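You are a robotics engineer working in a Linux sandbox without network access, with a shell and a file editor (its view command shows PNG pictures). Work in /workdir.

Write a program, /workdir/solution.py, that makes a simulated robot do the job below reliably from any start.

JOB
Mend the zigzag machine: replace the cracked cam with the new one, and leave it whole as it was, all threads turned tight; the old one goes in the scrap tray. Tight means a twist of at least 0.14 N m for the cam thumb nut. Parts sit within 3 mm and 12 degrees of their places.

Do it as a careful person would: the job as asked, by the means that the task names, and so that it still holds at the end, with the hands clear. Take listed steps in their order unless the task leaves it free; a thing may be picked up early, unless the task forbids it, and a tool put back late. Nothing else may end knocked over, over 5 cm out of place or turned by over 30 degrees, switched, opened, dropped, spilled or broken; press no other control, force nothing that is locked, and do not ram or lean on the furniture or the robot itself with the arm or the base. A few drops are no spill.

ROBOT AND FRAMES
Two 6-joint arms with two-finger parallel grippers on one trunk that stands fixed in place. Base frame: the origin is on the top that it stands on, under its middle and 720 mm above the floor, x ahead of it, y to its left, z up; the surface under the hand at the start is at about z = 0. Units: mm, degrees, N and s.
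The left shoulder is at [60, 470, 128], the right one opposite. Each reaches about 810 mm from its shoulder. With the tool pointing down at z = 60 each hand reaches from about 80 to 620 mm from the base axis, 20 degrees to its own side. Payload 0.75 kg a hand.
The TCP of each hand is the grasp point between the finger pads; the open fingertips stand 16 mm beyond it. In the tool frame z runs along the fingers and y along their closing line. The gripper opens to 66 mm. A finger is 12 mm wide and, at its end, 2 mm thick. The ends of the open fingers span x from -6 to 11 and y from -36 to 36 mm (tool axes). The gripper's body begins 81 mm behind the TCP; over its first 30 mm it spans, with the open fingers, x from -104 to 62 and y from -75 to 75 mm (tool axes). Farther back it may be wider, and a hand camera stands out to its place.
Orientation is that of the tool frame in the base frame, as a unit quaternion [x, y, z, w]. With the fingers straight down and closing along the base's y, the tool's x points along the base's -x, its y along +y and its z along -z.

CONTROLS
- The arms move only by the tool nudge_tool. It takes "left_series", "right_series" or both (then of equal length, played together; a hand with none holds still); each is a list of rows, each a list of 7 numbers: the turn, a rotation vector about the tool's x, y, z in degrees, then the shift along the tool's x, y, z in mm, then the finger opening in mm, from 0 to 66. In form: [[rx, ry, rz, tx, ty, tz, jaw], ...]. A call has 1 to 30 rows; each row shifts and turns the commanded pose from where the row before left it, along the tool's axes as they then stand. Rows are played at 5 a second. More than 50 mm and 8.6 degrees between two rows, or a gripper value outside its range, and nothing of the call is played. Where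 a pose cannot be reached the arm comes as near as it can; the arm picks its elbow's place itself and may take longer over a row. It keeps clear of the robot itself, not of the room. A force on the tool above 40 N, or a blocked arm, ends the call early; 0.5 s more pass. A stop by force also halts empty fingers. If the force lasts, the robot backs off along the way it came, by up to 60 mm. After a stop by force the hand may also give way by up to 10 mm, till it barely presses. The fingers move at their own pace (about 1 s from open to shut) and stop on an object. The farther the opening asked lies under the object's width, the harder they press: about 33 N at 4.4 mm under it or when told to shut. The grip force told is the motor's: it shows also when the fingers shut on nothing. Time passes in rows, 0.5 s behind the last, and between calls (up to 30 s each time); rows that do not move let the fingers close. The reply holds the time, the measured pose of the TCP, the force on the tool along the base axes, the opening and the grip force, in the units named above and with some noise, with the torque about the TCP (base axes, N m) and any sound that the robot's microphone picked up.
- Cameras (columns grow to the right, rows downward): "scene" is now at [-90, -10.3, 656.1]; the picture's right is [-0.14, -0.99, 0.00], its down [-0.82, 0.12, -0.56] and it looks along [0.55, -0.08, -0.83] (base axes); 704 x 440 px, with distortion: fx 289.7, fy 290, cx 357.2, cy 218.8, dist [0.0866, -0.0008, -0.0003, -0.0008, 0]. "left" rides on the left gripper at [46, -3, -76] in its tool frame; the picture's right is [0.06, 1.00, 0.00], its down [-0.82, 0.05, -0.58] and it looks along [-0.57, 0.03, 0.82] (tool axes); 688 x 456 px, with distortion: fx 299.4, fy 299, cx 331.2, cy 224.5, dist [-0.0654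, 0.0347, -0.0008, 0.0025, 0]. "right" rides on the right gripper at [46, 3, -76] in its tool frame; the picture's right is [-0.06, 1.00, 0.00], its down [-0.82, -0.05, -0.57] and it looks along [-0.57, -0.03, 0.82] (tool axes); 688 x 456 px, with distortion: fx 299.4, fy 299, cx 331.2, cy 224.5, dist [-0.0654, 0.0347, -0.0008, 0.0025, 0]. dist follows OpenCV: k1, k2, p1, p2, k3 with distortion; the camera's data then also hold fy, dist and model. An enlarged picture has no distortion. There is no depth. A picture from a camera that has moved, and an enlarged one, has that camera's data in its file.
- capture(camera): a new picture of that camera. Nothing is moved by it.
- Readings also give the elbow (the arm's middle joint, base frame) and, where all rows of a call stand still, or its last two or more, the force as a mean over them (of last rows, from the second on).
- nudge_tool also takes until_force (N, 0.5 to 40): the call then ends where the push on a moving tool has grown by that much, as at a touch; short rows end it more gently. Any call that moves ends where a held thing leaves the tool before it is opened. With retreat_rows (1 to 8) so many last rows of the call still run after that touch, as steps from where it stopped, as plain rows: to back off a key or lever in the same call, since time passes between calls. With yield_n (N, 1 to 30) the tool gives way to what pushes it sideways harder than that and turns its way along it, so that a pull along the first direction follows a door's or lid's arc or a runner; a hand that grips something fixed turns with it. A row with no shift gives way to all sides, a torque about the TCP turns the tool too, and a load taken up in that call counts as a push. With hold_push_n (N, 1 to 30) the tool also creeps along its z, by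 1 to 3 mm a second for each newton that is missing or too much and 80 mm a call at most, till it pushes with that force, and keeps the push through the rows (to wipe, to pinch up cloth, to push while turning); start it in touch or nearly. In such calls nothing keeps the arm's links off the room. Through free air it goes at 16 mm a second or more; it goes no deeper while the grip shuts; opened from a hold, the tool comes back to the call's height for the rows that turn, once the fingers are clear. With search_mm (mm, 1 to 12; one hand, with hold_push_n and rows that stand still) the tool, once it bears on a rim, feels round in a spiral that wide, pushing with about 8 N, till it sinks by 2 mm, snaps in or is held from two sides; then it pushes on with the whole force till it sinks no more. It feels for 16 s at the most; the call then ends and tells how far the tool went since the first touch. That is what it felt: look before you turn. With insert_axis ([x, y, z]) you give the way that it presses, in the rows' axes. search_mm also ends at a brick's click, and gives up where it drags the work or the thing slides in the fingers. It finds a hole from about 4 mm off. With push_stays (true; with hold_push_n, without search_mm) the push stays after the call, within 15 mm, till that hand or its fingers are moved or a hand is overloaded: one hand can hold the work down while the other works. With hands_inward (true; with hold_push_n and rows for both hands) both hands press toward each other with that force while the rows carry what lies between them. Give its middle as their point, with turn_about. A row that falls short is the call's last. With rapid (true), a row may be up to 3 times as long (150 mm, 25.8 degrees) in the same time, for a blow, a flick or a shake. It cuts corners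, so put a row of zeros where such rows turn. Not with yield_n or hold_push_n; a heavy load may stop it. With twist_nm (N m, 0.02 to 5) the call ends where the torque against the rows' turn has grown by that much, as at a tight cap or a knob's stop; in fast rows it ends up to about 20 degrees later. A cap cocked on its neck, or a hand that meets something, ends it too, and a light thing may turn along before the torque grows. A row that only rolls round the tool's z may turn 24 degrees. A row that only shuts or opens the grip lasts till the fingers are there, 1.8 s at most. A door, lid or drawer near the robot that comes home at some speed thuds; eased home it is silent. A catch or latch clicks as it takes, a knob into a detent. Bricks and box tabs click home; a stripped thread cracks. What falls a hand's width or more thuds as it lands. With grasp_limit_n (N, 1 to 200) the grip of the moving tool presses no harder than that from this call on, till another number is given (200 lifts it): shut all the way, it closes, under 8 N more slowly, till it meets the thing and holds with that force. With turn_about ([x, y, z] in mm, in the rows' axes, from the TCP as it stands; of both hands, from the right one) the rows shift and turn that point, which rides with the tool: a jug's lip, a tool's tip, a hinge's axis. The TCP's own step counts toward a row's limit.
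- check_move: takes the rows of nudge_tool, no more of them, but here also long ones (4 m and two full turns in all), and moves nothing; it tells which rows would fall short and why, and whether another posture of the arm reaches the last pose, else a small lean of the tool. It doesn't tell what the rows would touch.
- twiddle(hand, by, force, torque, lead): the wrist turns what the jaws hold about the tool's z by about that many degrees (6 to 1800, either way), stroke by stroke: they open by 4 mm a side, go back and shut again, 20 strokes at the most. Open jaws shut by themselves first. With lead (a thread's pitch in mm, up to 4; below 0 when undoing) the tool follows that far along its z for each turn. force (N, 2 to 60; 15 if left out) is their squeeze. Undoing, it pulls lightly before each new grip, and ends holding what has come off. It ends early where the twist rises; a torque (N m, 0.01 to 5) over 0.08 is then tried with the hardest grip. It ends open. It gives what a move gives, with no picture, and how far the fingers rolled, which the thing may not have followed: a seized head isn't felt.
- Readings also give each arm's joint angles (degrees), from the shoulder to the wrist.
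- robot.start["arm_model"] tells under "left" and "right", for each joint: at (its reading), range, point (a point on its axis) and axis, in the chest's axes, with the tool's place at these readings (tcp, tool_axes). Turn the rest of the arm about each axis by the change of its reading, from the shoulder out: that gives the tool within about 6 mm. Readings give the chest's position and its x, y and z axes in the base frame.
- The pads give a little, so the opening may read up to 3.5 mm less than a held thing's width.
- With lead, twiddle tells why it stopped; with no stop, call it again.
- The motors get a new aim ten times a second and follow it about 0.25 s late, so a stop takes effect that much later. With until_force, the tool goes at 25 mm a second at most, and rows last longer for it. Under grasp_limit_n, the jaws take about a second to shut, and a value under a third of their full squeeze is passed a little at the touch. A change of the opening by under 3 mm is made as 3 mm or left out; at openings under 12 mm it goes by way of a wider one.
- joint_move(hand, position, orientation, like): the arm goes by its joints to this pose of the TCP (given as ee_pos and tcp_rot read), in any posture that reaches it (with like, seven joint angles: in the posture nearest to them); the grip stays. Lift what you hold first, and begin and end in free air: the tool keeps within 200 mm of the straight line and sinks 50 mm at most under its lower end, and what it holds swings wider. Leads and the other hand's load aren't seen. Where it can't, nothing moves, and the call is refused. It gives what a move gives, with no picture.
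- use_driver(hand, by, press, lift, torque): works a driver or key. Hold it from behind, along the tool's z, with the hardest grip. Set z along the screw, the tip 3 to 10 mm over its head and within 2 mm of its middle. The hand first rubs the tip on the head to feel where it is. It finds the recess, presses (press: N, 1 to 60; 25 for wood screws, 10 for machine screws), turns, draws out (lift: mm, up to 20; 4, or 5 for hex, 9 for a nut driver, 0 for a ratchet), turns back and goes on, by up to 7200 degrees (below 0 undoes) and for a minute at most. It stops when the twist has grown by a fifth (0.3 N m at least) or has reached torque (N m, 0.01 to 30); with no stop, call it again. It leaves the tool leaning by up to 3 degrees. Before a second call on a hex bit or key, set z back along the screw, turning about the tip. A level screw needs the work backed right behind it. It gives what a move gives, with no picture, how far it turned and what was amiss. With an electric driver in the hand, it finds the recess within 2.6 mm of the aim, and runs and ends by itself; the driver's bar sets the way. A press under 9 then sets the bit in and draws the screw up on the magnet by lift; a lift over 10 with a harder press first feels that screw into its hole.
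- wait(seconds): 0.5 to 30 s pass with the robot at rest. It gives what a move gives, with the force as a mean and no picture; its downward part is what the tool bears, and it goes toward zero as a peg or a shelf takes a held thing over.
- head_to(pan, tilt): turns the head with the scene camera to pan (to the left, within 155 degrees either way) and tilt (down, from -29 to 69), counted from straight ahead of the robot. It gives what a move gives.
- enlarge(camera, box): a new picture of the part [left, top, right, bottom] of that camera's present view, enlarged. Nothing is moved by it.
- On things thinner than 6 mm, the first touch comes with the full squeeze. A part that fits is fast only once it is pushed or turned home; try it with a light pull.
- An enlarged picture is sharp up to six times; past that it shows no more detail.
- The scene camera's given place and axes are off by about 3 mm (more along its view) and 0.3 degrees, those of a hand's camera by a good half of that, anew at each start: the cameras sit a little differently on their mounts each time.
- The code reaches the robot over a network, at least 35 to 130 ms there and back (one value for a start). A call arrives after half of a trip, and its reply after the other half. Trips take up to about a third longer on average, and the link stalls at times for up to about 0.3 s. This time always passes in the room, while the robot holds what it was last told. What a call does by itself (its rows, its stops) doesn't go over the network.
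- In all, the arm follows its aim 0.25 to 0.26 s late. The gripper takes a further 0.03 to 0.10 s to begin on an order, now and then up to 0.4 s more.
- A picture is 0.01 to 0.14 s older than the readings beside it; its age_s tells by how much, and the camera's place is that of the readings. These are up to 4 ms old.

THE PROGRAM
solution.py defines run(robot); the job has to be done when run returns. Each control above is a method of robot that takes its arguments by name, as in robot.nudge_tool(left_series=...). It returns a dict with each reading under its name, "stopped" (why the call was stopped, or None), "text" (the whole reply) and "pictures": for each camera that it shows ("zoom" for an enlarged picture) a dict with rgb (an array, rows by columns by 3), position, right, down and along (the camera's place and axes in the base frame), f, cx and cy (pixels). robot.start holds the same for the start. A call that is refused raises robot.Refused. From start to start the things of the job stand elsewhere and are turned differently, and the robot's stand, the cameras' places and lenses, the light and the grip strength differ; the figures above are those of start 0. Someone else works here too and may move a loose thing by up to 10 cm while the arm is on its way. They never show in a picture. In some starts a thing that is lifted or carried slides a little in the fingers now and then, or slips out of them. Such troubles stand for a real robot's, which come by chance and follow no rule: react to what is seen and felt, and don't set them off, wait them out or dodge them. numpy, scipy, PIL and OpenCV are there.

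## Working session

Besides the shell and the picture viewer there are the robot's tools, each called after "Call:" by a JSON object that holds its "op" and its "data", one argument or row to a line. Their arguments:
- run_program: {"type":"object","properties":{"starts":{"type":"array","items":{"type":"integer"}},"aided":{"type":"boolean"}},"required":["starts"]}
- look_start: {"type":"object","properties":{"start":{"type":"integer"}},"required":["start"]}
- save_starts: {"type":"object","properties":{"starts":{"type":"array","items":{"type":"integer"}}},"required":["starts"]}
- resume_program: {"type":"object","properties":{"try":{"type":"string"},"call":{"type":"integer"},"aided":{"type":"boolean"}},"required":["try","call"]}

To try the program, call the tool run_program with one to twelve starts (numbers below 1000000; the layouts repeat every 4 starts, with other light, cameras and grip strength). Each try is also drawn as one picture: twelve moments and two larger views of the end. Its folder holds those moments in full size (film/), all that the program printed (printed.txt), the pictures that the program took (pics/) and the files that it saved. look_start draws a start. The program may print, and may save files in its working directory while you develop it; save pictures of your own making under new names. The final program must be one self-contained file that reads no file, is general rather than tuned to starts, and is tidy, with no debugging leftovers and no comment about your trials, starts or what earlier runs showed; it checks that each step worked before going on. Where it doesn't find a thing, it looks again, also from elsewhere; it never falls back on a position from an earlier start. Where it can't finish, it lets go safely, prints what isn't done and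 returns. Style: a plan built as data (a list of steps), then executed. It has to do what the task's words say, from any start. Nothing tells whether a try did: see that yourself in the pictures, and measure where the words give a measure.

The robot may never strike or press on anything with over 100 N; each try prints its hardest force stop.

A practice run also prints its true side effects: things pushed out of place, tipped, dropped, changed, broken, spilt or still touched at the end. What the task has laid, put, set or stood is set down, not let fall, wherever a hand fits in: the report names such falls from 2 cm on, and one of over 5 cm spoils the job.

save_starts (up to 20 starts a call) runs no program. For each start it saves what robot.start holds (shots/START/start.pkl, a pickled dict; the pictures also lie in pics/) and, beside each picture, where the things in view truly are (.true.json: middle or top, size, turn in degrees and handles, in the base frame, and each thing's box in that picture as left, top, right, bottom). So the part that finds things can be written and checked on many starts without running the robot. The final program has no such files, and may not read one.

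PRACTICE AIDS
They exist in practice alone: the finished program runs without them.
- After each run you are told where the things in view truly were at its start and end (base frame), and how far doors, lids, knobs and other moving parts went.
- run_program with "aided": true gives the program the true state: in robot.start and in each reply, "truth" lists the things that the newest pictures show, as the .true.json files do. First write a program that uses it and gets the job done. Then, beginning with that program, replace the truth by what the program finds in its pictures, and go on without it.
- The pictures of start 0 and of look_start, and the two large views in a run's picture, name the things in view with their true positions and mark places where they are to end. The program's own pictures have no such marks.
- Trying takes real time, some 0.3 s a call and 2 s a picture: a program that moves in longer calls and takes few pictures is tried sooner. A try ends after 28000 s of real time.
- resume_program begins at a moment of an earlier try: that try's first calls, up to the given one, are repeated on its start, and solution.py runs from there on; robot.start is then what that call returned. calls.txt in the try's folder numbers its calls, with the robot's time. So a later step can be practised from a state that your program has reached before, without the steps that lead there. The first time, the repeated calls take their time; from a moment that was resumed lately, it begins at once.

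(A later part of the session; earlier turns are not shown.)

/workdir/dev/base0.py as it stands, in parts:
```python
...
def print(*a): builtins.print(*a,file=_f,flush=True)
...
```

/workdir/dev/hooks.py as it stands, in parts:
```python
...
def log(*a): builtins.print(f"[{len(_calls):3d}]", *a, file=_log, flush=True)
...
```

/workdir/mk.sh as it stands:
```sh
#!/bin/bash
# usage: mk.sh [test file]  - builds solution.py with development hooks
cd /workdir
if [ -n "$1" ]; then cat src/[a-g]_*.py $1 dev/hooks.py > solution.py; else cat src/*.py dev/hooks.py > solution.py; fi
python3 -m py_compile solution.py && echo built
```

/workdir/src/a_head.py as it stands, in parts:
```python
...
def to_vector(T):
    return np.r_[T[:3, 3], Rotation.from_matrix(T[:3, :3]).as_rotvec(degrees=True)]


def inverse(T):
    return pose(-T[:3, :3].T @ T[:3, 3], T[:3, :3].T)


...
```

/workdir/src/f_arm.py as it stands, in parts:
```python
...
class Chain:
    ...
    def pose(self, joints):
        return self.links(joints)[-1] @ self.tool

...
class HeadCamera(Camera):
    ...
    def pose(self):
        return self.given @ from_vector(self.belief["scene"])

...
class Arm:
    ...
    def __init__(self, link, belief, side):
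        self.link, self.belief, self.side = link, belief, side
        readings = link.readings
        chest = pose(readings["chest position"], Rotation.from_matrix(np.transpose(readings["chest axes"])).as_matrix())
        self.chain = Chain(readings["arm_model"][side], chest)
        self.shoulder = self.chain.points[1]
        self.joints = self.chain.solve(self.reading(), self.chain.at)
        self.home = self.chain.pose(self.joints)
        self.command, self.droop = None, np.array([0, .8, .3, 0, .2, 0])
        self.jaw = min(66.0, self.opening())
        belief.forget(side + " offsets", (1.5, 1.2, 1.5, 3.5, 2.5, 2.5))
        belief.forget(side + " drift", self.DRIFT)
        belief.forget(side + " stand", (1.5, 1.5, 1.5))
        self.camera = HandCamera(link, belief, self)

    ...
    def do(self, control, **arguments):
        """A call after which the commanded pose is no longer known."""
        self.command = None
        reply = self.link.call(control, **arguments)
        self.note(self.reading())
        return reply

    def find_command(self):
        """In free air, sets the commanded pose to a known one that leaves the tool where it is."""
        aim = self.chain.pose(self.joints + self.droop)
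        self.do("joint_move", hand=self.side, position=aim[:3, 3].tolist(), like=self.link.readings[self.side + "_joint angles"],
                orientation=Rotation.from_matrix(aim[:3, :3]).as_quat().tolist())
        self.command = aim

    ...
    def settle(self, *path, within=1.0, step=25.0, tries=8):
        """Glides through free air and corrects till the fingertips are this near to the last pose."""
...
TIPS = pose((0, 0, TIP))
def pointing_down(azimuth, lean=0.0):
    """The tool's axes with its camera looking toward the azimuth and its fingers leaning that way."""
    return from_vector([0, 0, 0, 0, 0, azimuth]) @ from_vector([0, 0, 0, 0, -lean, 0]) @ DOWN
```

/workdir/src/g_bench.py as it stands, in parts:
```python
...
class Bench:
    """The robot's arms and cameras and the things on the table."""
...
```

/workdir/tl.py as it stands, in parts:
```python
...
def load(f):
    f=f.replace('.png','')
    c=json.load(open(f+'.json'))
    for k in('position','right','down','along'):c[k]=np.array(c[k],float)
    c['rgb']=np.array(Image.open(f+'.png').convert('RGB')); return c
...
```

```bash
cd /workdir; cat runs/008_start0/log.txt | cut -c1-330
```

```text
[  1] True [ 0.   -0.43  0.87  0.03 -0.14 -0.02]
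[  2] True [ 0.57 -1.52  3.    0.06  0.21  0.05]
[  5]   see cover by scene: ok  sup 1.00 n 114 sh [1. 1.] step [-4.54 -0.25 -0.53  0.05 -0.13 -0.06] m2 0.5 cpu 0.5
[  5]       -> mid [200.72  54.7  229.99] foot 190.0 yaw -0.1 tilt 0.1 TRUE [195.0, 57.0, 230.0] yaw 0.0 tilt 0 z [190.0, 270.0]  
[  5] True
[  6]   see cover by scene: ok  sup 0.96 n 110 sh [0.95 1.  ] step [ 0.17  0.06 -0.21 -0.02 -0.08 -0.03] m2 0.2 cpu 0.5
[  6]       -> mid [200.55  54.79 229.89] foot 189.9 yaw -0.1 tilt 0.1 TRUE [195.0, 57.0, 230.0] yaw 0.0 tilt 0 z [190.0, 270.0]  
[  7]   see new cam by scene: ok  sup 0.84 n 52 sh [0.78 1.   0.89] step [-1.56 -2.24 -0.23 -0.07  0.02 28.56] m2 13.4 cpu 0.2
[  7]   see new cam by scene: ok  sup 0.82 n 51 sh [0.75 1.   0.89] step [-0.3  -0.06  0.1  -0.   -0.01  5.54] m2 0.5 cpu 0.2
[  7]       -> mid [171.12 316.     8.03] foot 0.0 yaw 29.5 tilt 0.0 TRUE [165.0, 320.0, 8.0] yaw 25.0 tilt 0 z [0.0, 16.0]  
[  7] True
[  8]   see tray by scene: BAD sup 0.50 n 18 sh [0.5] step [ 4.58 -0.32  0.05 -0.01 -0.01 -0.17] m2 0.4 cpu 0.5
[  9]   see tray by scene: BAD sup 0.44 n 16 sh [0.44] step [-9.08 11.03  0.11  0.02  0.01 -0.21] m2 4.4 cpu 0.4
[ 10]   see tray by scene: BAD sup 0.50 n 18 sh [0.5] step [ -5.09 -17.46   0.38  -0.06  -0.   -10.18] m2 9.2 cpu 0.5
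[ 11]   see tray by scene: BAD sup 0.50 n 18 sh [0.5] step [  2.65  24.95  -0.52   0.05  -0.01 -10.18] m2 16.1 cpu 0.4
[ 12]   see tray by scene: BAD sup 0.44 n 16 sh [0.44] step [ -5.49 -19.52   0.43  -0.07   0.06   9.77] m2 10.4 cpu 0.4
[ 12] False
[ 14]   l t=20 tips [200.61  48.9  297.23] miss [  0.01  -2.78 -18.2 ] [ 2.86  0.96 -0.07] dq [ 0.17  1.8   0.76 -0.1   0.45  0.09] droop [0.  0.8 0.3 0.  0.2 0. ] F [-2.5, 7.0, -5.8] jaw 49.9/0.1
[ 15]   l t=21 tips [201.05  48.88 305.91] miss [ 0.45 -2.8  -9.52] [ 1.08  0.47 -0.11] dq [ 0.03  0.87  0.56  0.08 -0.25 -0.06] droop [-0.09 -0.1  -0.08  0.05 -0.03 -0.05] F [0.8, -2.3, 0.0] jaw 49.9/0.1
[ 16]   l t=23 tips [201.13  50.66 311.42] miss [ 0.53 -1.02 -4.01] [0.67 0.24 0.07] dq [-0.01  0.58 -0.12 -0.01  0.25  0.07] droop [-0.1  -0.53 -0.36  0.01  0.1  -0.02] F [1.1, -3.6, 1.9] jaw 49.9/0.0
[ 17]   l t=24 tips [201.15  50.49 312.14] miss [ 0.54 -1.19 -3.29] [ 0.43  0.14 -0.16] dq [-0.02  0.44 -0.02  0.01  0.04 -0.17] droop [-0.1  -0.82 -0.3   0.02 -0.03 -0.05] F [3.8, -10.7, 7.7] jaw 49.9/0.0
[ 18]   l t=25 tips [200.47  51.97 314.64] miss [-0.13  0.29 -0.79] [0.34 0.07 0.01] dq [ 0.03  0.19 -0.17 -0.05  0.32  0.03] droop [-0.09 -1.04 -0.29  0.01 -0.05  0.03] F [0.3, -0.9, -0.4] jaw 49.9/0.0
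[ 19]   see cover by left: ok  sup 0.87 n 60 sh [1.   0.38] step [11.31  2.72 -8.47  2.46 -4.6   0.01] m2 5.9 cpu 0.5
[ 19]       -> mid [200.21  54.65 229.88] foot 189.9 yaw -0.1 tilt 0.1 TRUE [195.0, 57.0, 230.0] yaw 0.0 tilt 0 z [190.0, 270.0]  err [-2.64 -0.57 -0.52  5.71  0.52 -0.16]
[ 20]   l t=28 tips [201.78  52.7  279.29] miss [ 1.62  1.21 -1.15] [-0.11  0.03  0.19] dq [-0.3  -0.31  0.67  0.09 -0.45 -0.11] droop [-0.1  -1.14 -0.21  0.04 -0.21  0.02] F [2.0, -4.2, 2.4] jaw 49.9/0.1
[ 21]   l t=29 tips [201.69  52.02 280.92] miss [1.53 0.53 0.49] [-0.18  0.12  0.31] dq [-0.29 -0.1   0.07  0.17 -0.1   0.06] droop [ 0.05 -0.98 -0.54 -0.01  0.02  0.07] F [1.3, -3.1, 1.4] jaw 49.9/0.0
[ 22]   l t=30 tips [200.39  53.17 280.67] miss [0.23 1.68 0.23] [ 0.32 -0.05  0.14] dq [-0.02 -0.08  0.03 -0.17  0.33  0.1 ] droop [ 0.19 -0.93 -0.57 -0.09  0.07  0.04] F [-0.8, 4.4, -3.6] jaw 49.9/0.0
[ 23]   l t=32 tips [200.78  52.05 280.65] miss [0.61 0.56 0.22] [ 0.16 -0.22  0.08] dq [ 0.03  0.01 -0.07 -0.27  0.13  0.05] droop [ 0.2  -0.89 -0.59 -0.01 -0.1  -0.01] F [-0.2, 2.5, -1.7] jaw 49.9/0.0
[ 24]   see cover by left: ok  sup 0.78 n 52 sh [0.81 0.65] step [ 0.71 -0.17  0.09  0.12 -0.64 -0.02] m2 1.3 cpu 0.0
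[ 24]       -> mid [200.13  54.72 229.86] foot 189.9 yaw -0.1 tilt 0.1 TRUE [195.0, 57.0, 230.0] yaw 0.0 tilt 0 z [190.0, 270.0]  err [-2.98 -0.59 -0.41  6.37  0.56 -0.3 ]
[ 25]   l t=33 tips [200.3   53.19 254.2 ] miss [ 0.22  1.63 -1.22] [ 0.26  0.04 -0.28] dq [-0.11 -0.14  0.39  0.02  0.03 -0.39] droop [ 0.19 -0.9  -0.55  0.13 -0.17 -0.03] F [-3.0, 4.2, -5.1] jaw 49.9/0.2
[ 26]   l t=35 tips [199.75  49.73 256.18] miss [-0.32 -1.83  0.76] [-0.2   0.06 -0.07] dq [ 0.06  0.24 -0.46  0.12  0.05  0.02] droop [ 0.24 -0.83 -0.75  0.12 -0.18  0.16] F [0.3, 0.5, -0.8] jaw 49.9/0.0
[ 27]   l t=36 tips [200.62  49.85 254.48] miss [ 0.55 -1.71 -0.94] [-0.11 -0.18 -0.01] dq [ 0.08  0.21 -0.1  -0.14 -0.28  0.03] droop [ 0.21 -0.95 -0.52  0.06 -0.2   0.15] F [3.5, -8.6, 5.0] jaw 49.9/0.0
[ 28]   l t=37 tips [199.19  53.47 254.35] miss [-0.88  1.91 -1.07] [ 0.21 -0.01 -0.02] dq [ 0.06 -0.34  0.64 -0.08 -0.12  0.02] droop [ 0.17 -1.06 -0.47  0.13 -0.06  0.14] F [-0.2, 5.0, -5.9] jaw 49.9/0.1
[ 29]   l t=39 tips [199.66  52.44 255.77] miss [-0.41  0.88  0.35] [-0.04 -0.1  -0.03] dq [ 0.05 -0.25  0.28 -0.08 -0.1  -0.  ] droop [ 0.14 -0.89 -0.79  0.17 -0.    0.13] F [-1.8, 5.0, -3.0] jaw 49.9/0.0
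[ 30]   l t=40 tips [198.06  51.36 256.58] miss [-2.01 -0.21  1.16] [-0.21  0.38 -0.1 ] dq [ 0.04 -0.12 -0.04  0.43  0.09  0.03] droop [ 0.12 -0.76 -0.93  0.21  0.05  0.13] F [-2.8, 7.5, -5.7] jaw 49.9/0.1
[ 31]   l t=42 tips [199.58  51.09 254.91] miss [-0.49 -0.47 -0.51] [ 0.12  0.06 -0.06] dq [ 0.07  0.16 -0.14  0.02  0.11  0.02] droop [ 0.09 -0.71 -0.91 -0.    0.    0.11] F [-2.8, 5.7, -5.1] jaw 49.9/0.1
[ 32]   l t=43 tips [200.49  50.36 255.46] miss [ 0.42 -1.2   0.04] [-0.1  -0.16  0.13] dq [ 0.08  0.14 -0.19 -0.15 -0.11  0.18] droop [ 0.06 -0.79 -0.84 -0.01 -0.05  0.1 ] F [0.0, 1.5, -1.3] jaw 49.9/0.1
[ 33]   see cover by left: ok  sup 0.94 n 59 sh [1.   0.77] step [-0.37  0.46  0.14  0.08  0.04  0.05] m2 0.6 cpu 0.0
[ 33]       -> mid [200.11  54.7  229.87] foot 189.9 yaw -0.1 tilt 0.1 TRUE [195.0, 58.0, 230.0] yaw 0.0 tilt 0 z [190.0, 270.0]  err [-2.98 -0.54 -0.45  6.34  0.49 -0.33]
[ 34]   l t=44 tips [200.87  50.28 256.33] miss [ 0.81 -1.27  0.91] [-0.17 -0.22  0.09] dq [ 0.04  0.16 -0.38 -0.16 -0.02  0.09] droop [ 0.02 -0.86 -0.74  0.06  0.    0.01] F [0.9, -5.0, 3.2] jaw 49.9/0.0
[ 35]   l t=46 tips [199.95  51.6  254.14] miss [-0.11  0.05 -1.29] [ 0.14 -0.08 -0.3 ] dq [ 0.05  0.03  0.19 -0.08 -0.1  -0.28] droop [ 0.   -0.94 -0.55  0.15  0.01 -0.03] F [1.0, -2.1, -0.3] jaw 49.9/0.1
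[ 36]   l t=47 tips [200.46  51.45 257.08] miss [ 0.4  -0.1   1.66] [-0.18 -0.06  0.06] dq [-0.05 -0.04 -0.24  0.    0.1   0.02] droop [-0.02 -0.95 -0.65  0.19  0.06  0.1 ] F [1.1, -3.1, 2.5] jaw 49.9/0.1
[ 37]   l t=49 tips [200.41  52.31 254.14] miss [ 0.35  0.76 -1.29] [0.22 0.03 0.09] dq [-0.05  0.    0.22 -0.05 -0.    0.02] droop [-0.   -0.94 -0.53  0.19  0.02  0.09] F [0.1, 1.6, -3.9] jaw 49.9/0.0
[ 38]   l t=50 tips [200.92  50.69 257.  ] miss [ 0.87 -0.86  1.57] [-0.41 -0.13  0.25] dq [-0.06 -0.07 -0.16 -0.01 -0.21  0.17] droop [ 0.02 -0.94 -0.64  0.21  0.02  0.08] F [2.6, -7.4, 4.9] jaw 49.9/0.1
[ 39]   l t=51 tips [198.62  52.48 256.35] miss [-1.43  0.93  0.92] [ 0.4   0.19 -0.08] dq [ 0.12  0.11 -0.39  0.04  0.71  0.09] droop [ 0.06 -0.9  -0.56  0.22  0.12 -0.  ] F [-1.4, 8.0, -6.4] jaw 49.9/0.0
[ 40]   l t=53 tips [199.27  50.32 256.72] miss [-0.78 -1.23  1.29] [-0.24  0.02  0.06] dq [ 0.11  0.06 -0.3   0.08  0.01  0.19] droop [-0.   -0.96 -0.36  0.2  -0.23 -0.05] F [0.5, -5.0, 3.5] jaw 49.9/0.0
[ 41]   l t=54 tips [199.61  51.43 254.21] miss [-0.45 -0.12 -1.22] [-0.02  0.1  -0.07] dq [ 0.01 -0.04  0.3   0.11 -0.24 -0.06] droop [-0.06 -0.99 -0.21  0.16 -0.24 -0.14] F [-0.7, -1.2, -0.5] jaw 49.9/0.3
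[ 42] grip 13.7
[ 43]   see cover by left: ok  sup 0.94 n 32 sh [1.   0.82] step [-0.25 -0.62 -0.13  0.08 -0.12 -0.1 ] m2 0.6 cpu 0.0
[ 43]       -> mid [199.67  54.58 229.69] foot 189.7 yaw -0.2 tilt 0.3 TRUE [194.0, 58.0, 230.0] yaw 0.0 tilt 0 z [190.0, 270.0] in hand [-0.24 -0.54 -0.13  0.12 -0.12 -0.1 ] err [-2.98 -0.55 -0.43  6.35  0.45 -0.34]
[ 44]   l t=57 tips [198.93  53.43 270.41] miss [-0.63  1.2  -3.72] [ 0.51  0.28 -0.13] dq [-0.03 -0.01  0.68  0.11 -0.09 -0.14] droop [-0.06 -0.97 -0.36  0.11 -0.12 -0.12] F [1.3, -3.8, -1.5] jaw 13.7/33.1
[ 45]   see cover by left: ok  sup 0.94 n 32 sh [1.   0.82] step [ 0.03  0.   -0.01 -0.02 -0.    0.01] m2 0.0 cpu 0.0
[ 45]       -> mid [198.72  56.51 245.97] foot 206.0 yaw -0.2 tilt 0.6 TRUE [194.0, 60.0, 246.0] yaw 0.0 tilt 1 z [205.0, 288.0] in hand [-0.22 -0.54 -0.13  0.1  -0.13 -0.09] err [-2.98 -0.55 -0.43  6.35  0.45 -0.33]
[ 46]   see cover by scene: ok  sup 0.93 n 68 sh [0.92 1.  ] step [0.02 0.53 0.37 0.   0.1  0.09] m2 0.6 cpu 0.0
[ 46]       -> mid [198.82  57.   246.33] foot 206.3 yaw -0.1 tilt 0.6 TRUE [194.0, 60.0, 246.0] yaw 0.0 tilt 1 z [205.0, 288.0] in hand [-0.23 -0.52 -0.12  0.1  -0.1  -0.07] 
[ 47]   l t=60 tips [199.75  52.49 326.5 ] miss [ 0.19  0.26 -2.63] [ 0.38  0.04 -0.39] dq [-0.04 -0.    0.51 -0.02 -0.11 -0.44] droop [-0.06 -0.97 -0.36  0.11 -0.12 -0.12] F [1.1, 1.3, -3.4] jaw 13.7/33.2
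[ 48]   see cover by left: ok  sup 0.91 n 30 sh [1.   0.71] step [ 0.02  0.03 -0.02 -0.03  0.1   0.12] m2 0.0 cpu 0.0
[ 48]       -> mid [199.95  55.47 301.86] foot 261.9 yaw -0.4 tilt 0.5 TRUE [195.0, 58.0, 302.0] yaw 0.0 tilt 0 z [261.0, 343.0] in hand [-0.22 -0.5  -0.14  0.07  0.    0.05] err [-3.02 -0.59 -0.45  6.37  0.54 -0.3 ]
[ 49]   see cover by scene: ok  sup 0.98 n 78 sh [0.99 0.9 ] step [0.24 0.   0.33 0.03 0.11 0.07] m2 0.3 cpu 0.0
[ 49]       -> mid [200.25  55.61 302.18] foot 262.2 yaw -0.3 tilt 0.5 TRUE [195.0, 58.0, 302.0] yaw 0.0 tilt 0 z [261.0, 343.0] in hand [-0.26 -0.47 -0.12  0.1   0.08  0.06] 
[ 51]   l t=68 tips [437.77 260.48  86.65] miss [-2.03  2.91 -2.78] [0.14 0.49 0.36] dq [-0.31 -0.11  0.65  0.11 -0.08  0.04] droop [-0.06 -0.97 -0.36  0.11 -0.12 -0.12] F [-3.6, 1.0, -3.7] jaw 13.7/33.3
[ 52]   l t=69 tips [438.52 257.64  87.78] miss [-1.28  0.06 -1.65] [ 0.24  0.07 -0.1 ] dq [ 0.16  0.    0.3  -0.2  -0.16  0.1 ] droop [ 0.1  -0.91 -0.69  0.05 -0.07 -0.14] F [-0.9, 1.0, -1.8] jaw 13.7/32.9
[ 53]   l t=71 tips [438.87 257.44  87.9 ] miss [-0.93 -0.13 -1.53] [ 0.16 -0.01 -0.01] dq [ 0.15 -0.01  0.3  -0.15 -0.26  0.15] droop [ 0.02 -0.91 -0.84  0.15  0.01 -0.19] F [2.2, -1.6, -2.8] jaw 13.7/32.9
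[ 54]   see cover by left: ok  sup 0.93 n 32 sh [1.   0.78] step [ 0.01 -0.06  0.    0.02  0.   -0.02] m2 0.1 cpu 0.0
[ 54]       -> mid [439.41 260.44  63.11] foot 23.1 yaw -0.0 tilt 0.2 TRUE [434.0, 259.0, 60.0] yaw 0.0 tilt 1 z [19.0, 101.0] in hand [-0.25 -0.52 -0.12  0.11  0.08  0.05] err [-3.02 -0.61 -0.39  6.35  0.51 -0.26]
[ 55]   see cover by scene: ok  sup 0.95 n 58 sh [0.98 0.77] step [-0.4  -6.67 -2.43  0.02  0.36 -0.66] m2 7.6 cpu 0.9
[ 55]       -> mid [437.66 255.14  61.16] foot 21.2 yaw -0.5 tilt 0.4 TRUE [434.0, 259.0, 60.0] yaw 0.0 tilt 1 z [19.0, 101.0] in hand [-0.3  -0.59 -0.14  0.08  0.14  0.  ] 
[ 56]   l t=73 tips [438.66 257.32  72.64] miss [-1.13 -0.35  0.2 ] [-0.11  0.26 -0.21] dq [-0.   -0.02  0.    0.23  0.25 -0.26] droop [-0.06 -0.91 -0.99  0.23  0.13 -0.26] F [-5.3, 2.5, -4.1] jaw 13.7/33.0
[ 57]   l t=75 tips [440.4  257.37  72.57] miss [ 0.62 -0.29  0.12] [-0.08 -0.17  0.26] dq [ 0.01 -0.03  0.03 -0.   -0.23  0.24] droop [-0.06 -0.9  -0.99  0.11  0.01 -0.13] F [-0.7, 0.1, -3.1] jaw 13.7/33.4
[ 58]   l t=76 tips [439.96 257.71  66.57] miss [0.17 0.05 0.12] [ 0.02  0.18 -0.02] dq [-0.05  0.12 -0.21  0.05  0.27 -0.04] droop [-0.06 -0.89 -1.01  0.12  0.12 -0.25] F [-1.4, 1.3, -3.7] jaw 13.7/33.2
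[ 59]   l t=78 tips [441.86 256.93  66.26] miss [ 2.08 -0.73  3.82] [-0.13 -0.34 -0.19] dq [-0.02 -0.12 -0.6  -0.05  0.38 -0.13] droop [-0.06 -0.89 -1.01  0.12  0.12 -0.25] F [-4.9, 1.5, 0.4] jaw 13.7/32.7
[ 60]   l t=80 tips [442.62 256.44  66.11] miss [ 2.84 -1.22  7.67] [-0.35 -0.58 -0.06] dq [-0.05 -0.46 -0.84  0.03  0.64 -0.02] droop [-0.06 -0.89 -1.01  0.12  0.12 -0.25] F [-6.8, 2.4, 1.4] jaw 13.7/32.9
[ 61]   l t=81 tips [443.14 256.08  67.1 ] miss [ 0.51 -0.37  0.99] [-0.01 -0.19 -0.24] dq [ 0.04 -0.05 -0.12 -0.07  0.03 -0.17] droop [-0.06 -0.89 -1.01  0.12  0.12 -0.25] F [0.1, -1.2, -1.8] jaw 13.7/33.1
[ 63]   l t=84 tips [446.33 254.57 129.47] miss [ 2.77 -1.75  1.71] [-0.16 -0.35 -0.74] dq [ 0.04  0.37 -0.83  0.06  0.2  -0.71] droop [-0.06 -0.89 -1.01  0.12  0.12 -0.25] F [6.1, -2.7, -0.1] jaw 39.4/0.0
[ 64]   see cover by left: ok  sup 0.90 n 50 sh [1.   0.57] step [ 2.1  -0.27  1.99 -0.09 -0.24 -0.69] m2 1.1 cpu 0.5
[ 64]       -> mid [441.   260.09  40.08] foot 0.1 yaw -0.7 tilt 0.0 TRUE [440.0, 263.0, 40.0] yaw 0.0 tilt 0 z [0.0, 80.0]  err [-2.23 -0.25 -0.38  6.33  0.6   0.21]
[ 65]   l t=87 tips [445.04 253.9  331.88] miss [ 0.16 -1.55  4.29] [-0.03 -0.29 -0.81] dq [ 0.25  1.14 -2.71  0.12  1.44 -0.38] droop [-0.06 -0.89 -1.01  0.12  0.12 -0.25] F [3.1, -2.2, 4.2] jaw 39.4/0.1
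[ 66]   see cover by scene: ok  sup 1.00 n 91 sh [1. 1.] step [ 1.9  -1.22  0.57 -0.05 -0.04  0.21] m2 3.0 cpu 0.0
[ 66]       -> mid [442.2  259.11  40.2 ] foot 0.2 yaw -0.4 tilt 0.1 TRUE [440.0, 263.0, 40.0] yaw 0.0 tilt 0 z [0.0, 80.0]  
[ 67]   see machine by scene: ok  sup 0.75 n 96 sh [0.5 1.  1. ] step [-0.01 -0.41 -0.12  0.02  0.07 -0.15] m2 1.3 cpu 0.0
[ 67]       -> mid [199.22   2.44  -0.19] foot -0.2 yaw 0.1 tilt 0.1   
[ 68]   see scallop cam by scene: ok  sup 0.57 n 16 sh [0.57 0.   0.  ] step [-0.65  0.06 -0.3  -0.01 -0.09 -0.57] m2 2.6 cpu 0.7
[ 68]       -> mid [198.4    2.43 224.52] foot 216.5 yaw -0.5 tilt 0.1 TRUE [195.0, 5.0, 225.0] yaw 0.0 tilt 0 z [217.0, 233.0]  
[ 69]   see nut by scene: ok  sup 0.75 n 30 sh [0.58 1.  ] step [-0.02 -0.   -0.05  0.01  0.13  0.  ] m2 0.1 cpu 0.0
[ 69]       -> mid [198.67   2.39 238.77] foot 232.8 yaw 0.1 tilt 0.0 TRUE [195.0, 5.0, 239.0] yaw 0.0 tilt 0 z [233.0, 245.0]  
[ 70]   l t=93 tips [200.59   3.87 298.25] miss [1.92 1.48 3.48] [-0.21 -0.14  0.05] dq [-0.22 -0.02 -0.58 -0.    0.37 -0.22] droop [-0.06 -0.89 -1.01  0.12  0.12 -0.25] F [-0.2, -0.3, 0.2] jaw 43.7/0.1
[ 71]   l t=94 tips [199.09   2.87 293.62] miss [ 0.42  0.48 -1.15] [ 0.23  0.27 -0.02] dq [-0.16  0.11  0.02  0.23  0.17 -0.09] droop [ 0.05 -0.88 -0.72  0.12 -0.06 -0.14] F [-1.7, 5.7, -4.9] jaw 43.7/0.1
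[ 72]   see machine by left: ok  sup 0.90 n 56 sh [0.85 0.   1.  ] step [-2.27 -1.67 -2.9   0.1   0.24  0.02] m2 1.6 cpu 0.7
[ 72]       -> mid [198.85   2.52  -0.21] foot -0.2 yaw 0.1 tilt 0.1   err [-2.41 -0.75 -0.38  6.13  0.69  0.21]
[ 73]   see scallop cam by left: BAD sup 0.50 n 14 sh [0.5 0.  0. ] step [ 0.05  0.59  0.15  0.    0.08 -0.44] m2 1.6 cpu 0.7
[ 74]   see nut by left: BAD sup 0.55 n 22 sh [0.25 1.  ] step [-0.18 -0.1  -0.02  0.05 -0.1  -0.01] m2 0.2 cpu 0.5
[ 75]   l t=98 tips [199.98   3.27 257.72] miss [1.4  0.82 2.96] [-0.24 -0.17 -0.08] dq [-0.14 -0.02 -0.62 -0.11  0.35 -0.28] droop [ 0.13 -0.93 -0.72 -0.   -0.15 -0.1 ] F [-3.7, 16.8, -8.3] jaw 43.7/0.0
[ 76]   l t=100 tips [197.85   2.2  255.05] miss [-0.72 -0.25  0.29] [ 0.01 -0.02 -0.05] dq [ 0.1   0.1  -0.24 -0.03  0.15  0.04] droop [ 0.2  -0.92 -0.42  0.05 -0.32  0.04] F [-3.2, 12.9, -7.7] jaw 43.7/0.0
[ 77]   see machine by left: ok  sup 0.77 n 47 sh [0.6 1.  1. ] step [ 0.4  -0.18 -0.3   0.03  0.02 -0.08] m2 0.4 cpu 0.0
[ 77]       -> mid [198.89   2.44  -0.21] foot -0.2 yaw 0.1 tilt 0.1   err [-2.36 -0.76 -0.41  6.12  0.72  0.31]
[ 78]   see scallop cam by left: BAD sup 0.50 n 15 sh [0.5 0.  0. ] step [-0.46  0.    0.16 -0.   -0.05  0.22] m2 1.1 cpu 0.7
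[ 79]   see nut by left: BAD sup 0.47 n 19 sh [0.12 1.  ] step [-0.03 -0.1   0.13  0.   -0.07  0.  ] m2 0.2 cpu 0.5
[ 80]   l t=102 tips [197.56  -0.28 229.77] miss [-1.05 -2.64 -4.98] [ 0.02  0.17 -0.3 ] dq [ 0.14  0.29  0.49  0.16 -0.72 -0.11] droop [ 0.15 -0.97 -0.3   0.07 -0.4   0.02] F [4.0, -16.8, 6.0] jaw 43.7/0.1
[ 81]   l t=104 tips [198.37   1.9  232.71] miss [-0.24 -0.46 -2.04] [ 0.4  -0.12 -0.05] dq [ 0.14  0.36 -0.21 -0.24  0.2   0.02] droop [ 0.08 -1.12 -0.54 -0.01 -0.04  0.08] F [3.4, -16.8, 6.8] jaw 43.7/0.0
[ 82]   l t=105 tips [197.48   0.74 231.58] miss [-1.13 -1.62 -3.17] [-0.23  0.21 -0.13] dq [ 0.06 -0.16  0.91  0.28 -0.92  0.02] droop [ 0.01 -1.3  -0.43  0.11 -0.14  0.07] F [3.5, -16.6, 7.5] jaw 43.7/0.1
[ 83]   l t=106 tips [198.3    3.49 235.3 ] miss [-0.31  1.13  0.55] [ 0.31 -0.06  0.09] dq [ 0.06  0.03 -0.16 -0.15  0.41  0.1 ] droop [-0.02 -1.22 -0.89 -0.03  0.32  0.06] F [-1.3, 2.7, -3.3] jaw 43.7/0.0
[ 84]   l t=108 tips [198.37   3.5  233.4 ] miss [-0.24  1.14 -1.35] [ 0.46 -0.03 -0.04] dq [ 0.06  0.01  0.25 -0.16  0.17 -0.03] droop [-0.05 -1.23 -0.81  0.04  0.12  0.01] F [-0.8, 1.3, -3.5] jaw 43.7/0.0
[ 85]   l t=109 tips [198.38   0.79 237.44] miss [-0.23 -1.57  2.68] [-0.78  0.02 -0.06] dq [-0.03 -0.17 -0.25  0.25 -0.32 -0.  ] droop [-0.08 -1.24 -0.94  0.12  0.03  0.03] F [2.8, -14.1, 5.5] jaw 43.7/0.0
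[ 86]   l t=110 tips [199.27   3.66 233.07] miss [ 0.66  1.3  -1.69] [ 0.39 -0.11  0.14] dq [-0.02 -0.12  0.54 -0.23 -0.08  0.05] droop [-0.07 -1.15 -0.81  0.    0.19  0.03] F [0.3, -1.4, -0.5] jaw 43.7/0.0
[ 87]   l t=112 tips [198.12   2.22 236.03] miss [-0.49 -0.14  1.27] [-0.23  0.19  0.01] dq [-0.05 -0.08 -0.13  0.26  0.03  0.04] droop [-0.06 -1.1  -1.08  0.11  0.23  0.  ] F [2.4, -9.6, 4.9] jaw 43.7/0.2
[ 88]   see scallop cam by left: ok  sup 0.93 n 26 sh [0.93 0.   0.  ] step [-0.24  0.77  2.16 -0.16 -0.05  0.58] m2 2.2 cpu 0.2
[ 88]       -> mid [198.31   2.47 224.6 ] foot 216.6 yaw 0.1 tilt 0.1 TRUE [195.0, 5.0, 225.0] yaw 0.0 tilt 0 z [217.0, 233.0]  err [-2.37 -0.52 -0.4   6.12  0.64  0.28]
[ 89]   see nut by left: BAD sup 0.45 n 18 sh [0.08 1.  ] step [-0.24 -0.06 -0.08  0.15 -0.16 -0.01] m2 1.0 cpu 0.5
[ 90]   l t=114 tips [199.99   1.49 234.89] miss [ 1.38 -0.92  0.13] [-0.16 -0.28  0.06] dq [-0.03  0.16 -0.3  -0.24 -0.09 -0.04] droop [-0.03 -1.06 -1.01 -0.01  0.22 -0.02] F [3.4, -14.2, 6.3] jaw 43.7/0.0
[ 91]   l t=116 tips [197.71   3.14 233.3 ] miss [-0.9   0.73 -1.47] [ 0.22  0.44 -0.08] dq [-0.08 -0.07  0.42  0.38 -0.02 -0.05] droop [-0.02 -1.14 -0.87  0.1   0.26  0.  ] F [-0.4, 0.5, -2.1] jaw 43.7/0.1
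[ 92]   l t=117 tips [199.03   2.81 237.84] miss [0.43 0.4  3.07] [-0.18 -0.14  0.01] dq [-0.03 -0.   -0.61 -0.09  0.41 -0.04] droop [ 0.02 -1.1  -1.07 -0.08  0.27  0.02] F [1.3, -6.1, 2.6] jaw 43.7/0.1
[ 93]   l t=118 tips [199.03   3.24 231.86] miss [ 0.43  0.83 -2.91] [ 0.52  0.08 -0.07] dq [-0.04  0.11  0.4  -0.07  0.01 -0.14] droop [ 0.03 -1.1  -0.77 -0.04  0.07  0.04] F [-1.4, 6.6, -5.6] jaw 43.7/0.0
[ 94]   l t=120 tips [199.18   2.26 234.75] miss [ 0.57 -0.15 -0.01] [-0.19 -0.12 -0.07] dq [-0.03 -0.18  0.32 -0.06 -0.35 -0.12] droop [ 0.06 -1.16 -0.97 -0.    0.06  0.11] F [-0.9, 2.8, -2.6] jaw 43.7/0.0
[ 95]   l t=121 tips [198.85   3.56 238.8 ] miss [0.25 1.15 4.04] [-0.07 -0.2   0.32] dq [ 0.01 -0.04 -0.75 -0.19  0.66  0.27] droop [ 0.07 -1.06 -1.12  0.03  0.24  0.17] F [-2.9, 11.4, -7.2] jaw 43.7/0.0
[ 96]   l t=122 tips [198.72   2.63 233.31] miss [ 0.11  0.22 -1.46] [0.11 0.1  0.09] dq [-0.05 -0.06  0.39  0.07 -0.2   0.07] droop [ 0.07 -1.04 -0.75  0.12 -0.09  0.04] F [-1.0, 6.2, -5.7] jaw 43.7/0.0
[ 97]   l t=124 tips [198.87   1.21 234.93] miss [ 0.27 -1.2   0.17] [-0.38  0.02 -0.08] dq [-0.04 -0.02  0.01  0.13 -0.34 -0.08] droop [ 0.09 -1.02 -0.95  0.08  0.01  0.01] F [3.5, -12.9, 5.5] jaw 43.7/0.0
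[ 99] STOPPED twiddle the arm has no room for the strokes
[ 99] twiddle {'hand': 'left', 'by': -720, 'force': 25, 'torque': 0.6, 'lead': -1} | clock: 159.6 ; fingers rolled: -153.0 ; strokes: 5 ; stopped: the arm has no room for the strokes
[ 99] tips [198.44   2.76 237.54] [ 76.09  31.11  40.55  -6.02 108.58 175.  ] 21.1
[101] TRUE [195.0, 5.0, 239.0] yaw 151.0 tilt 0 z [233.0, 245.0]
[101] cpu 21.302595966
```

View /workdir/runs/008_start0/film.png

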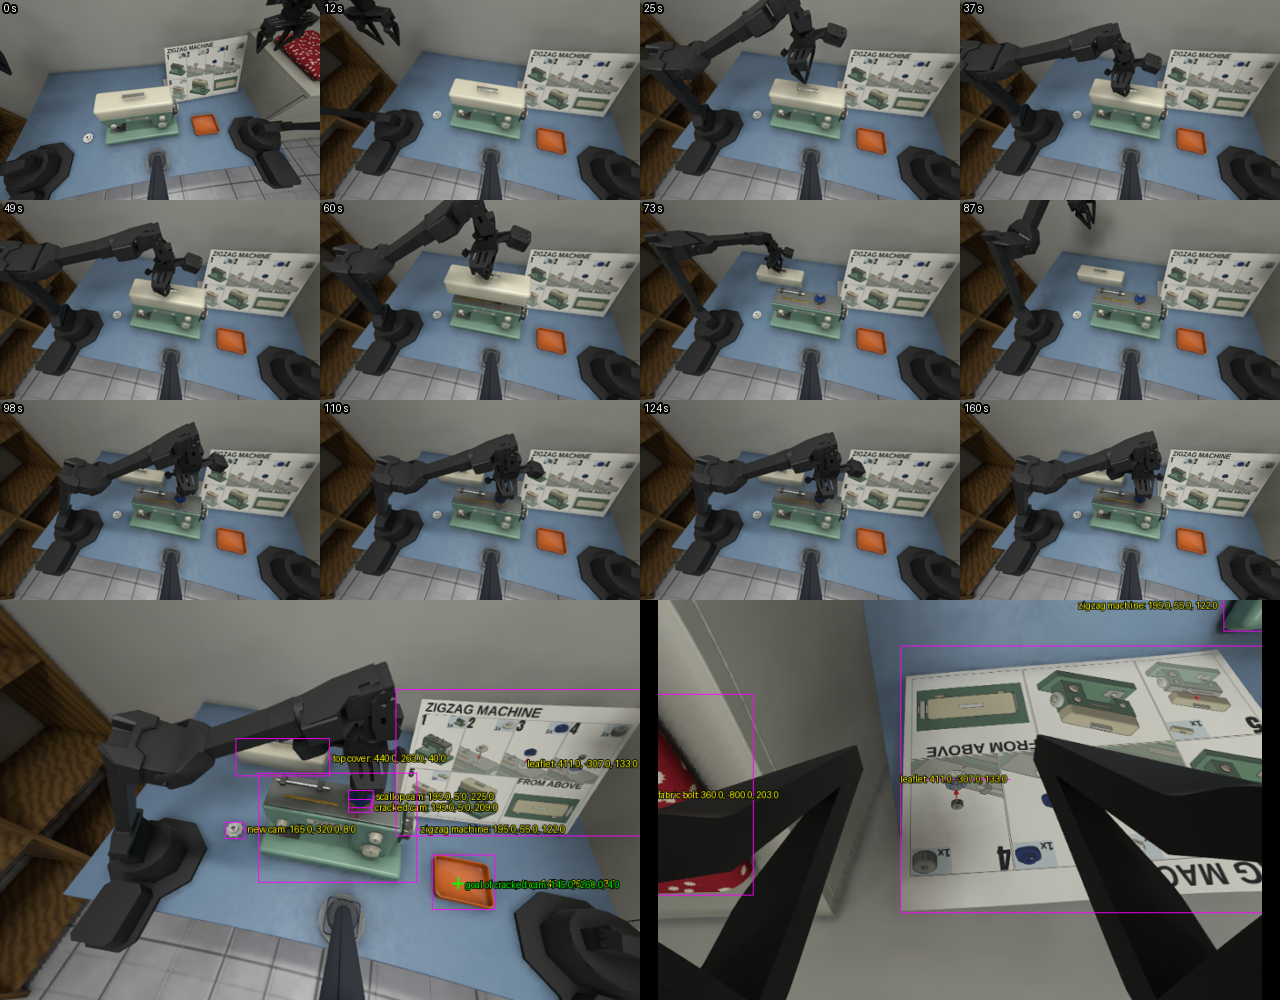

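```bash
cd /workdir; python3 - <<'E'
import pickle
C=pickle.load(open('runs/008_start0/calls.pkl','rb'))
print(C[98][2]['text']); print(C[96][2]['text'])
E
ls runs/008_start0/film runs/008_start0/pics | tr '\n' ' '
```

```text
clock: 159.6
left_ee_pos: [197.1, -0.2, 249.6]
left_tcp_rot: [0.771, -0.635, 0.027, -0.042]
left_contact_force: [-4.1, 16.3, -5.3]
left_torque: [-0.13, -0.2, -0.15]
left_opening: 21.1
left_grasp_force: 22.4
left_joint angles: [76.1, 31.0, 0.0, 40.7, -6.0, 108.6, 175.2]
left_elbow: [109.1, 269.9, 353.9]
right_ee_pos: [300.2, -469.0, 324.4]
right_tcp_rot: [0.0, 1.0, -0.002, -0.007]
right_contact_force: [0.3, 0.3, -0.6]
right_torque: [0.02, 0.0, 0.02]
right_opening: 65.9
right_grasp_force: 0.1
right_joint angles: [0.4, -19.1, 0.0, 91.0, -0.2, 108.9, 0.3]
right_elbow: [18.0, -470.1, 431.0]
chest position: [-0.0, 0.2, 127.9]
chest axes: [[1.0, 0.0, 0.0], [0.0, 1.0, 0.0], [0.0, 0.0, 1.0]]
head pan, tilt: [11.5, 57.3]
fingers rolled: -153.0
strokes: 5
stopped: the arm has no room for the strokes
clock: 123.7
left_ee_pos: [197.6, -1.5, 247.2]
left_tcp_rot: [0.607, 0.793, 0.039, 0.031]
left_contact_force: [3.5, -12.9, 5.5]
left_torque: [0.15, 0.0, -0.03]
left_opening: 43.7
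left_grasp_force: 0.0
left_joint angles: [76.1, 30.9, 0.0, 41.6, -6.0, 107.6, -0.7]
left_elbow: [109.0, 270.9, 355.0]
right_ee_pos: [300.2, -469.0, 324.4]
right_tcp_rot: [0.0, 1.0, -0.002, -0.007]
right_contact_force: [-0.5, 0.2, 0.6]
right_torque: [0.02, 0.01, 0.02]
right_opening: 65.9
right_grasp_force: 0.1
right_joint angles: [0.4, -19.1, 0.0, 91.0, -0.2, 108.9, 0.3]
right_elbow: [18.0, -470.1, 431.0]
left joints allow a turn about the tool's z of: [170.0, -170.0]
chest position: [-0.0, 0.2, 127.9]
chest axes: [[1.0, 0.0, 0.0], [0.0, 1.0, 0.0], [0.0, 0.0, 1.0]]
head pan, tilt: [11.5, 57.3]
runs/008_start0/film: 00_0s.png 01_12s.png 02_25s.png 03_37s.png 04_49s.png 05_60s.png 06_73s.png 07_87s.png 08_98s.png 09_110s.png 10_124s.png 11_160s.png  runs/008_start0/pics: 000_left.json 000_left.png 000_right.json 000_right.png 000_scene.json 000_scene.png 001_zoom.json 001_zoom.png 002_zoom.json 002_zoom.png 004_zoom.json 004_zoom.png 005_zoom.json 005_zoom.png 006_zoom.json 006_zoom.png 007_zoom.json 007_zoom.png 009_zoom.json 009_zoom.png 011_zoom.json 011_zoom.png 012_zoom.json 012_zoom.png 013_zoom.json 013_zoom.png 014_zoom.json 014_zoom.png 023_zoom.json 023_zoom.png 029_zoom.json 029_zoom.png 040_zoom.json 040_zoom.png 052_zoom.json 052_zoom.png 054_zoom.json 054_zoom.png 055_zoom.json 055_zoom.png 058_zoom.json 058_zoom.png 059_zoom.json 059_zoom.png 065_zoom.json 065_zoom.png 066_zoom.json 066_zoom.png 077_zoom.json 077_zoom.png 080_zoom.json 080_zoom.png 081_zoom.json 081_zoom.png 082_zoom.json 082_zoom.png 083_zoom.json 083_zoom.png 087_zoom.json 087_zoom.png 088_zoom.json 088_zoom.png 089_zoom.json 089_zoom.png 093_zoom.json 093_zoom.png 094_zoom.json 094_zoom.png 095_zoom.json 095_zoom.png 106_zoom.json 106_zoom.png 107_zoom.json 107_zoom.png 118_zoom.json 118_zoom.png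 121_zoom.json 121_zoom.png 122_zoom.json 122_zoom.png 
```

```bash
cd /workdir; sed -i 's/np.array(\[0, .8, .3, 0, .2, 0\])/np.array([0, -1., -.5, 0, 0, 0])/' src/f_arm.py; cat > dev/t6.py <<'E'

def run(robot):
    b = Bench(robot); L, R = b.arms
    L.find_command()
    G = pose((500, 270, 255)) @ pointing_down(-24, 0)
    L.settle(G, tries=3)
    def show(tag):
        T = L.pose() @ TIPS; Rd = b.link.readings
        log(f"{tag:10s} t={Rd['clock']:.1f} dq {L.joints - q0} tips {to_vector(inverse(T0) @ T)} F {Rd['left_contact_force']} {Rd['left_torque']}")
    def nud(rows, **k): L.do('nudge_tool', left_series=[[*r, 66] for r in rows], **k)
    cmd = L.command
    q0, T0 = L.joints, L.pose() @ TIPS
    for i in range(8): nud([[0] * 6] * 3); show('zero')
    for i in range(10): nud([[0, 0, 0, 0, 0, .01 * (-1) ** i]] + [[0] * 6] * 3); show('tiny')
    for i in range(10): nud([[0, 0, 0, 0, 0, .01 * (-1) ** k] for k in range(10)]); show('tiny10')
    for i in range(10): nud([[0, 0, 0, 0, 0, -5], [0] * 6, [0] * 6, [0, 0, 0, 0, 0, 5]] + [[0] * 6] * 3); show('updown')
    for i in range(10):
        L.do('joint_move', hand='left', position=cmd[:3, 3].tolist(), orientation=Rotation.from_matrix(cmd[:3, :3]).as_quat().tolist()); show('jm')
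    for i in range(4): L.do('wait', seconds=3); show('wait')
    for i in range(12):
        L.do('joint_move', hand='left', position=(cmd[:3, 3] + [0, 0, 6 * (i % 2)]).tolist(), orientation=Rotation.from_matrix(cmd[:3, :3]).as_quat().tolist()); show('jm6')
    for i in range(6): nud([[0, 0, 20, 0, 0, 0]] * 3 + [[0, 0, -20, 0, 0, 0]] * 3 + [[0] * 6] * 2); show('roll')
E
./mk.sh dev/t6.py
```

```text
built
```

Call:
{"op": "run_program", "data": {
  "starts": [0],
  "aided": true
}}

```text
start 0: the program ran to its end; ended at 120 s after 74 calls; force stops 0; side effects: none; picture: runs/009_start0/film.png
truly, at the start (base frame, mm): new cam middle [165.0, 320.0, 8.0], turned -65.0 degrees; top cover middle [195.0, 57.0, 230.0], turned -90.0 degrees; scrap tray top [145.0, -260.0, 4.0], turned -90.0 degrees; leaflet middle [411.0, -307.0, 133.0], turned -86.0 degrees; fabric bolt middle [360.0, -800.0, 203.0], turned -91.0 degrees; scrap tray middle [145.0, -260.0, 13.0], turned -90.0 degrees
truly, at the end (base frame, mm): new cam middle [165.0, 320.0, 8.0], turned -65.0 degrees; top cover middle [195.0, 57.0, 230.0], turned -90.0 degrees; scrap tray top [145.0, -260.0, 4.0], turned -90.0 degrees; leaflet middle [411.0, -307.0, 133.0], turned -86.0 degrees; fabric bolt middle [360.0, -800.0, 203.0], turned -91.0 degrees; scrap tray middle [145.0, -260.0, 13.0], turned -90.0 degrees; zigzag machine middle [195.0, 55.0, 122.0], turned -90.0 degrees
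```

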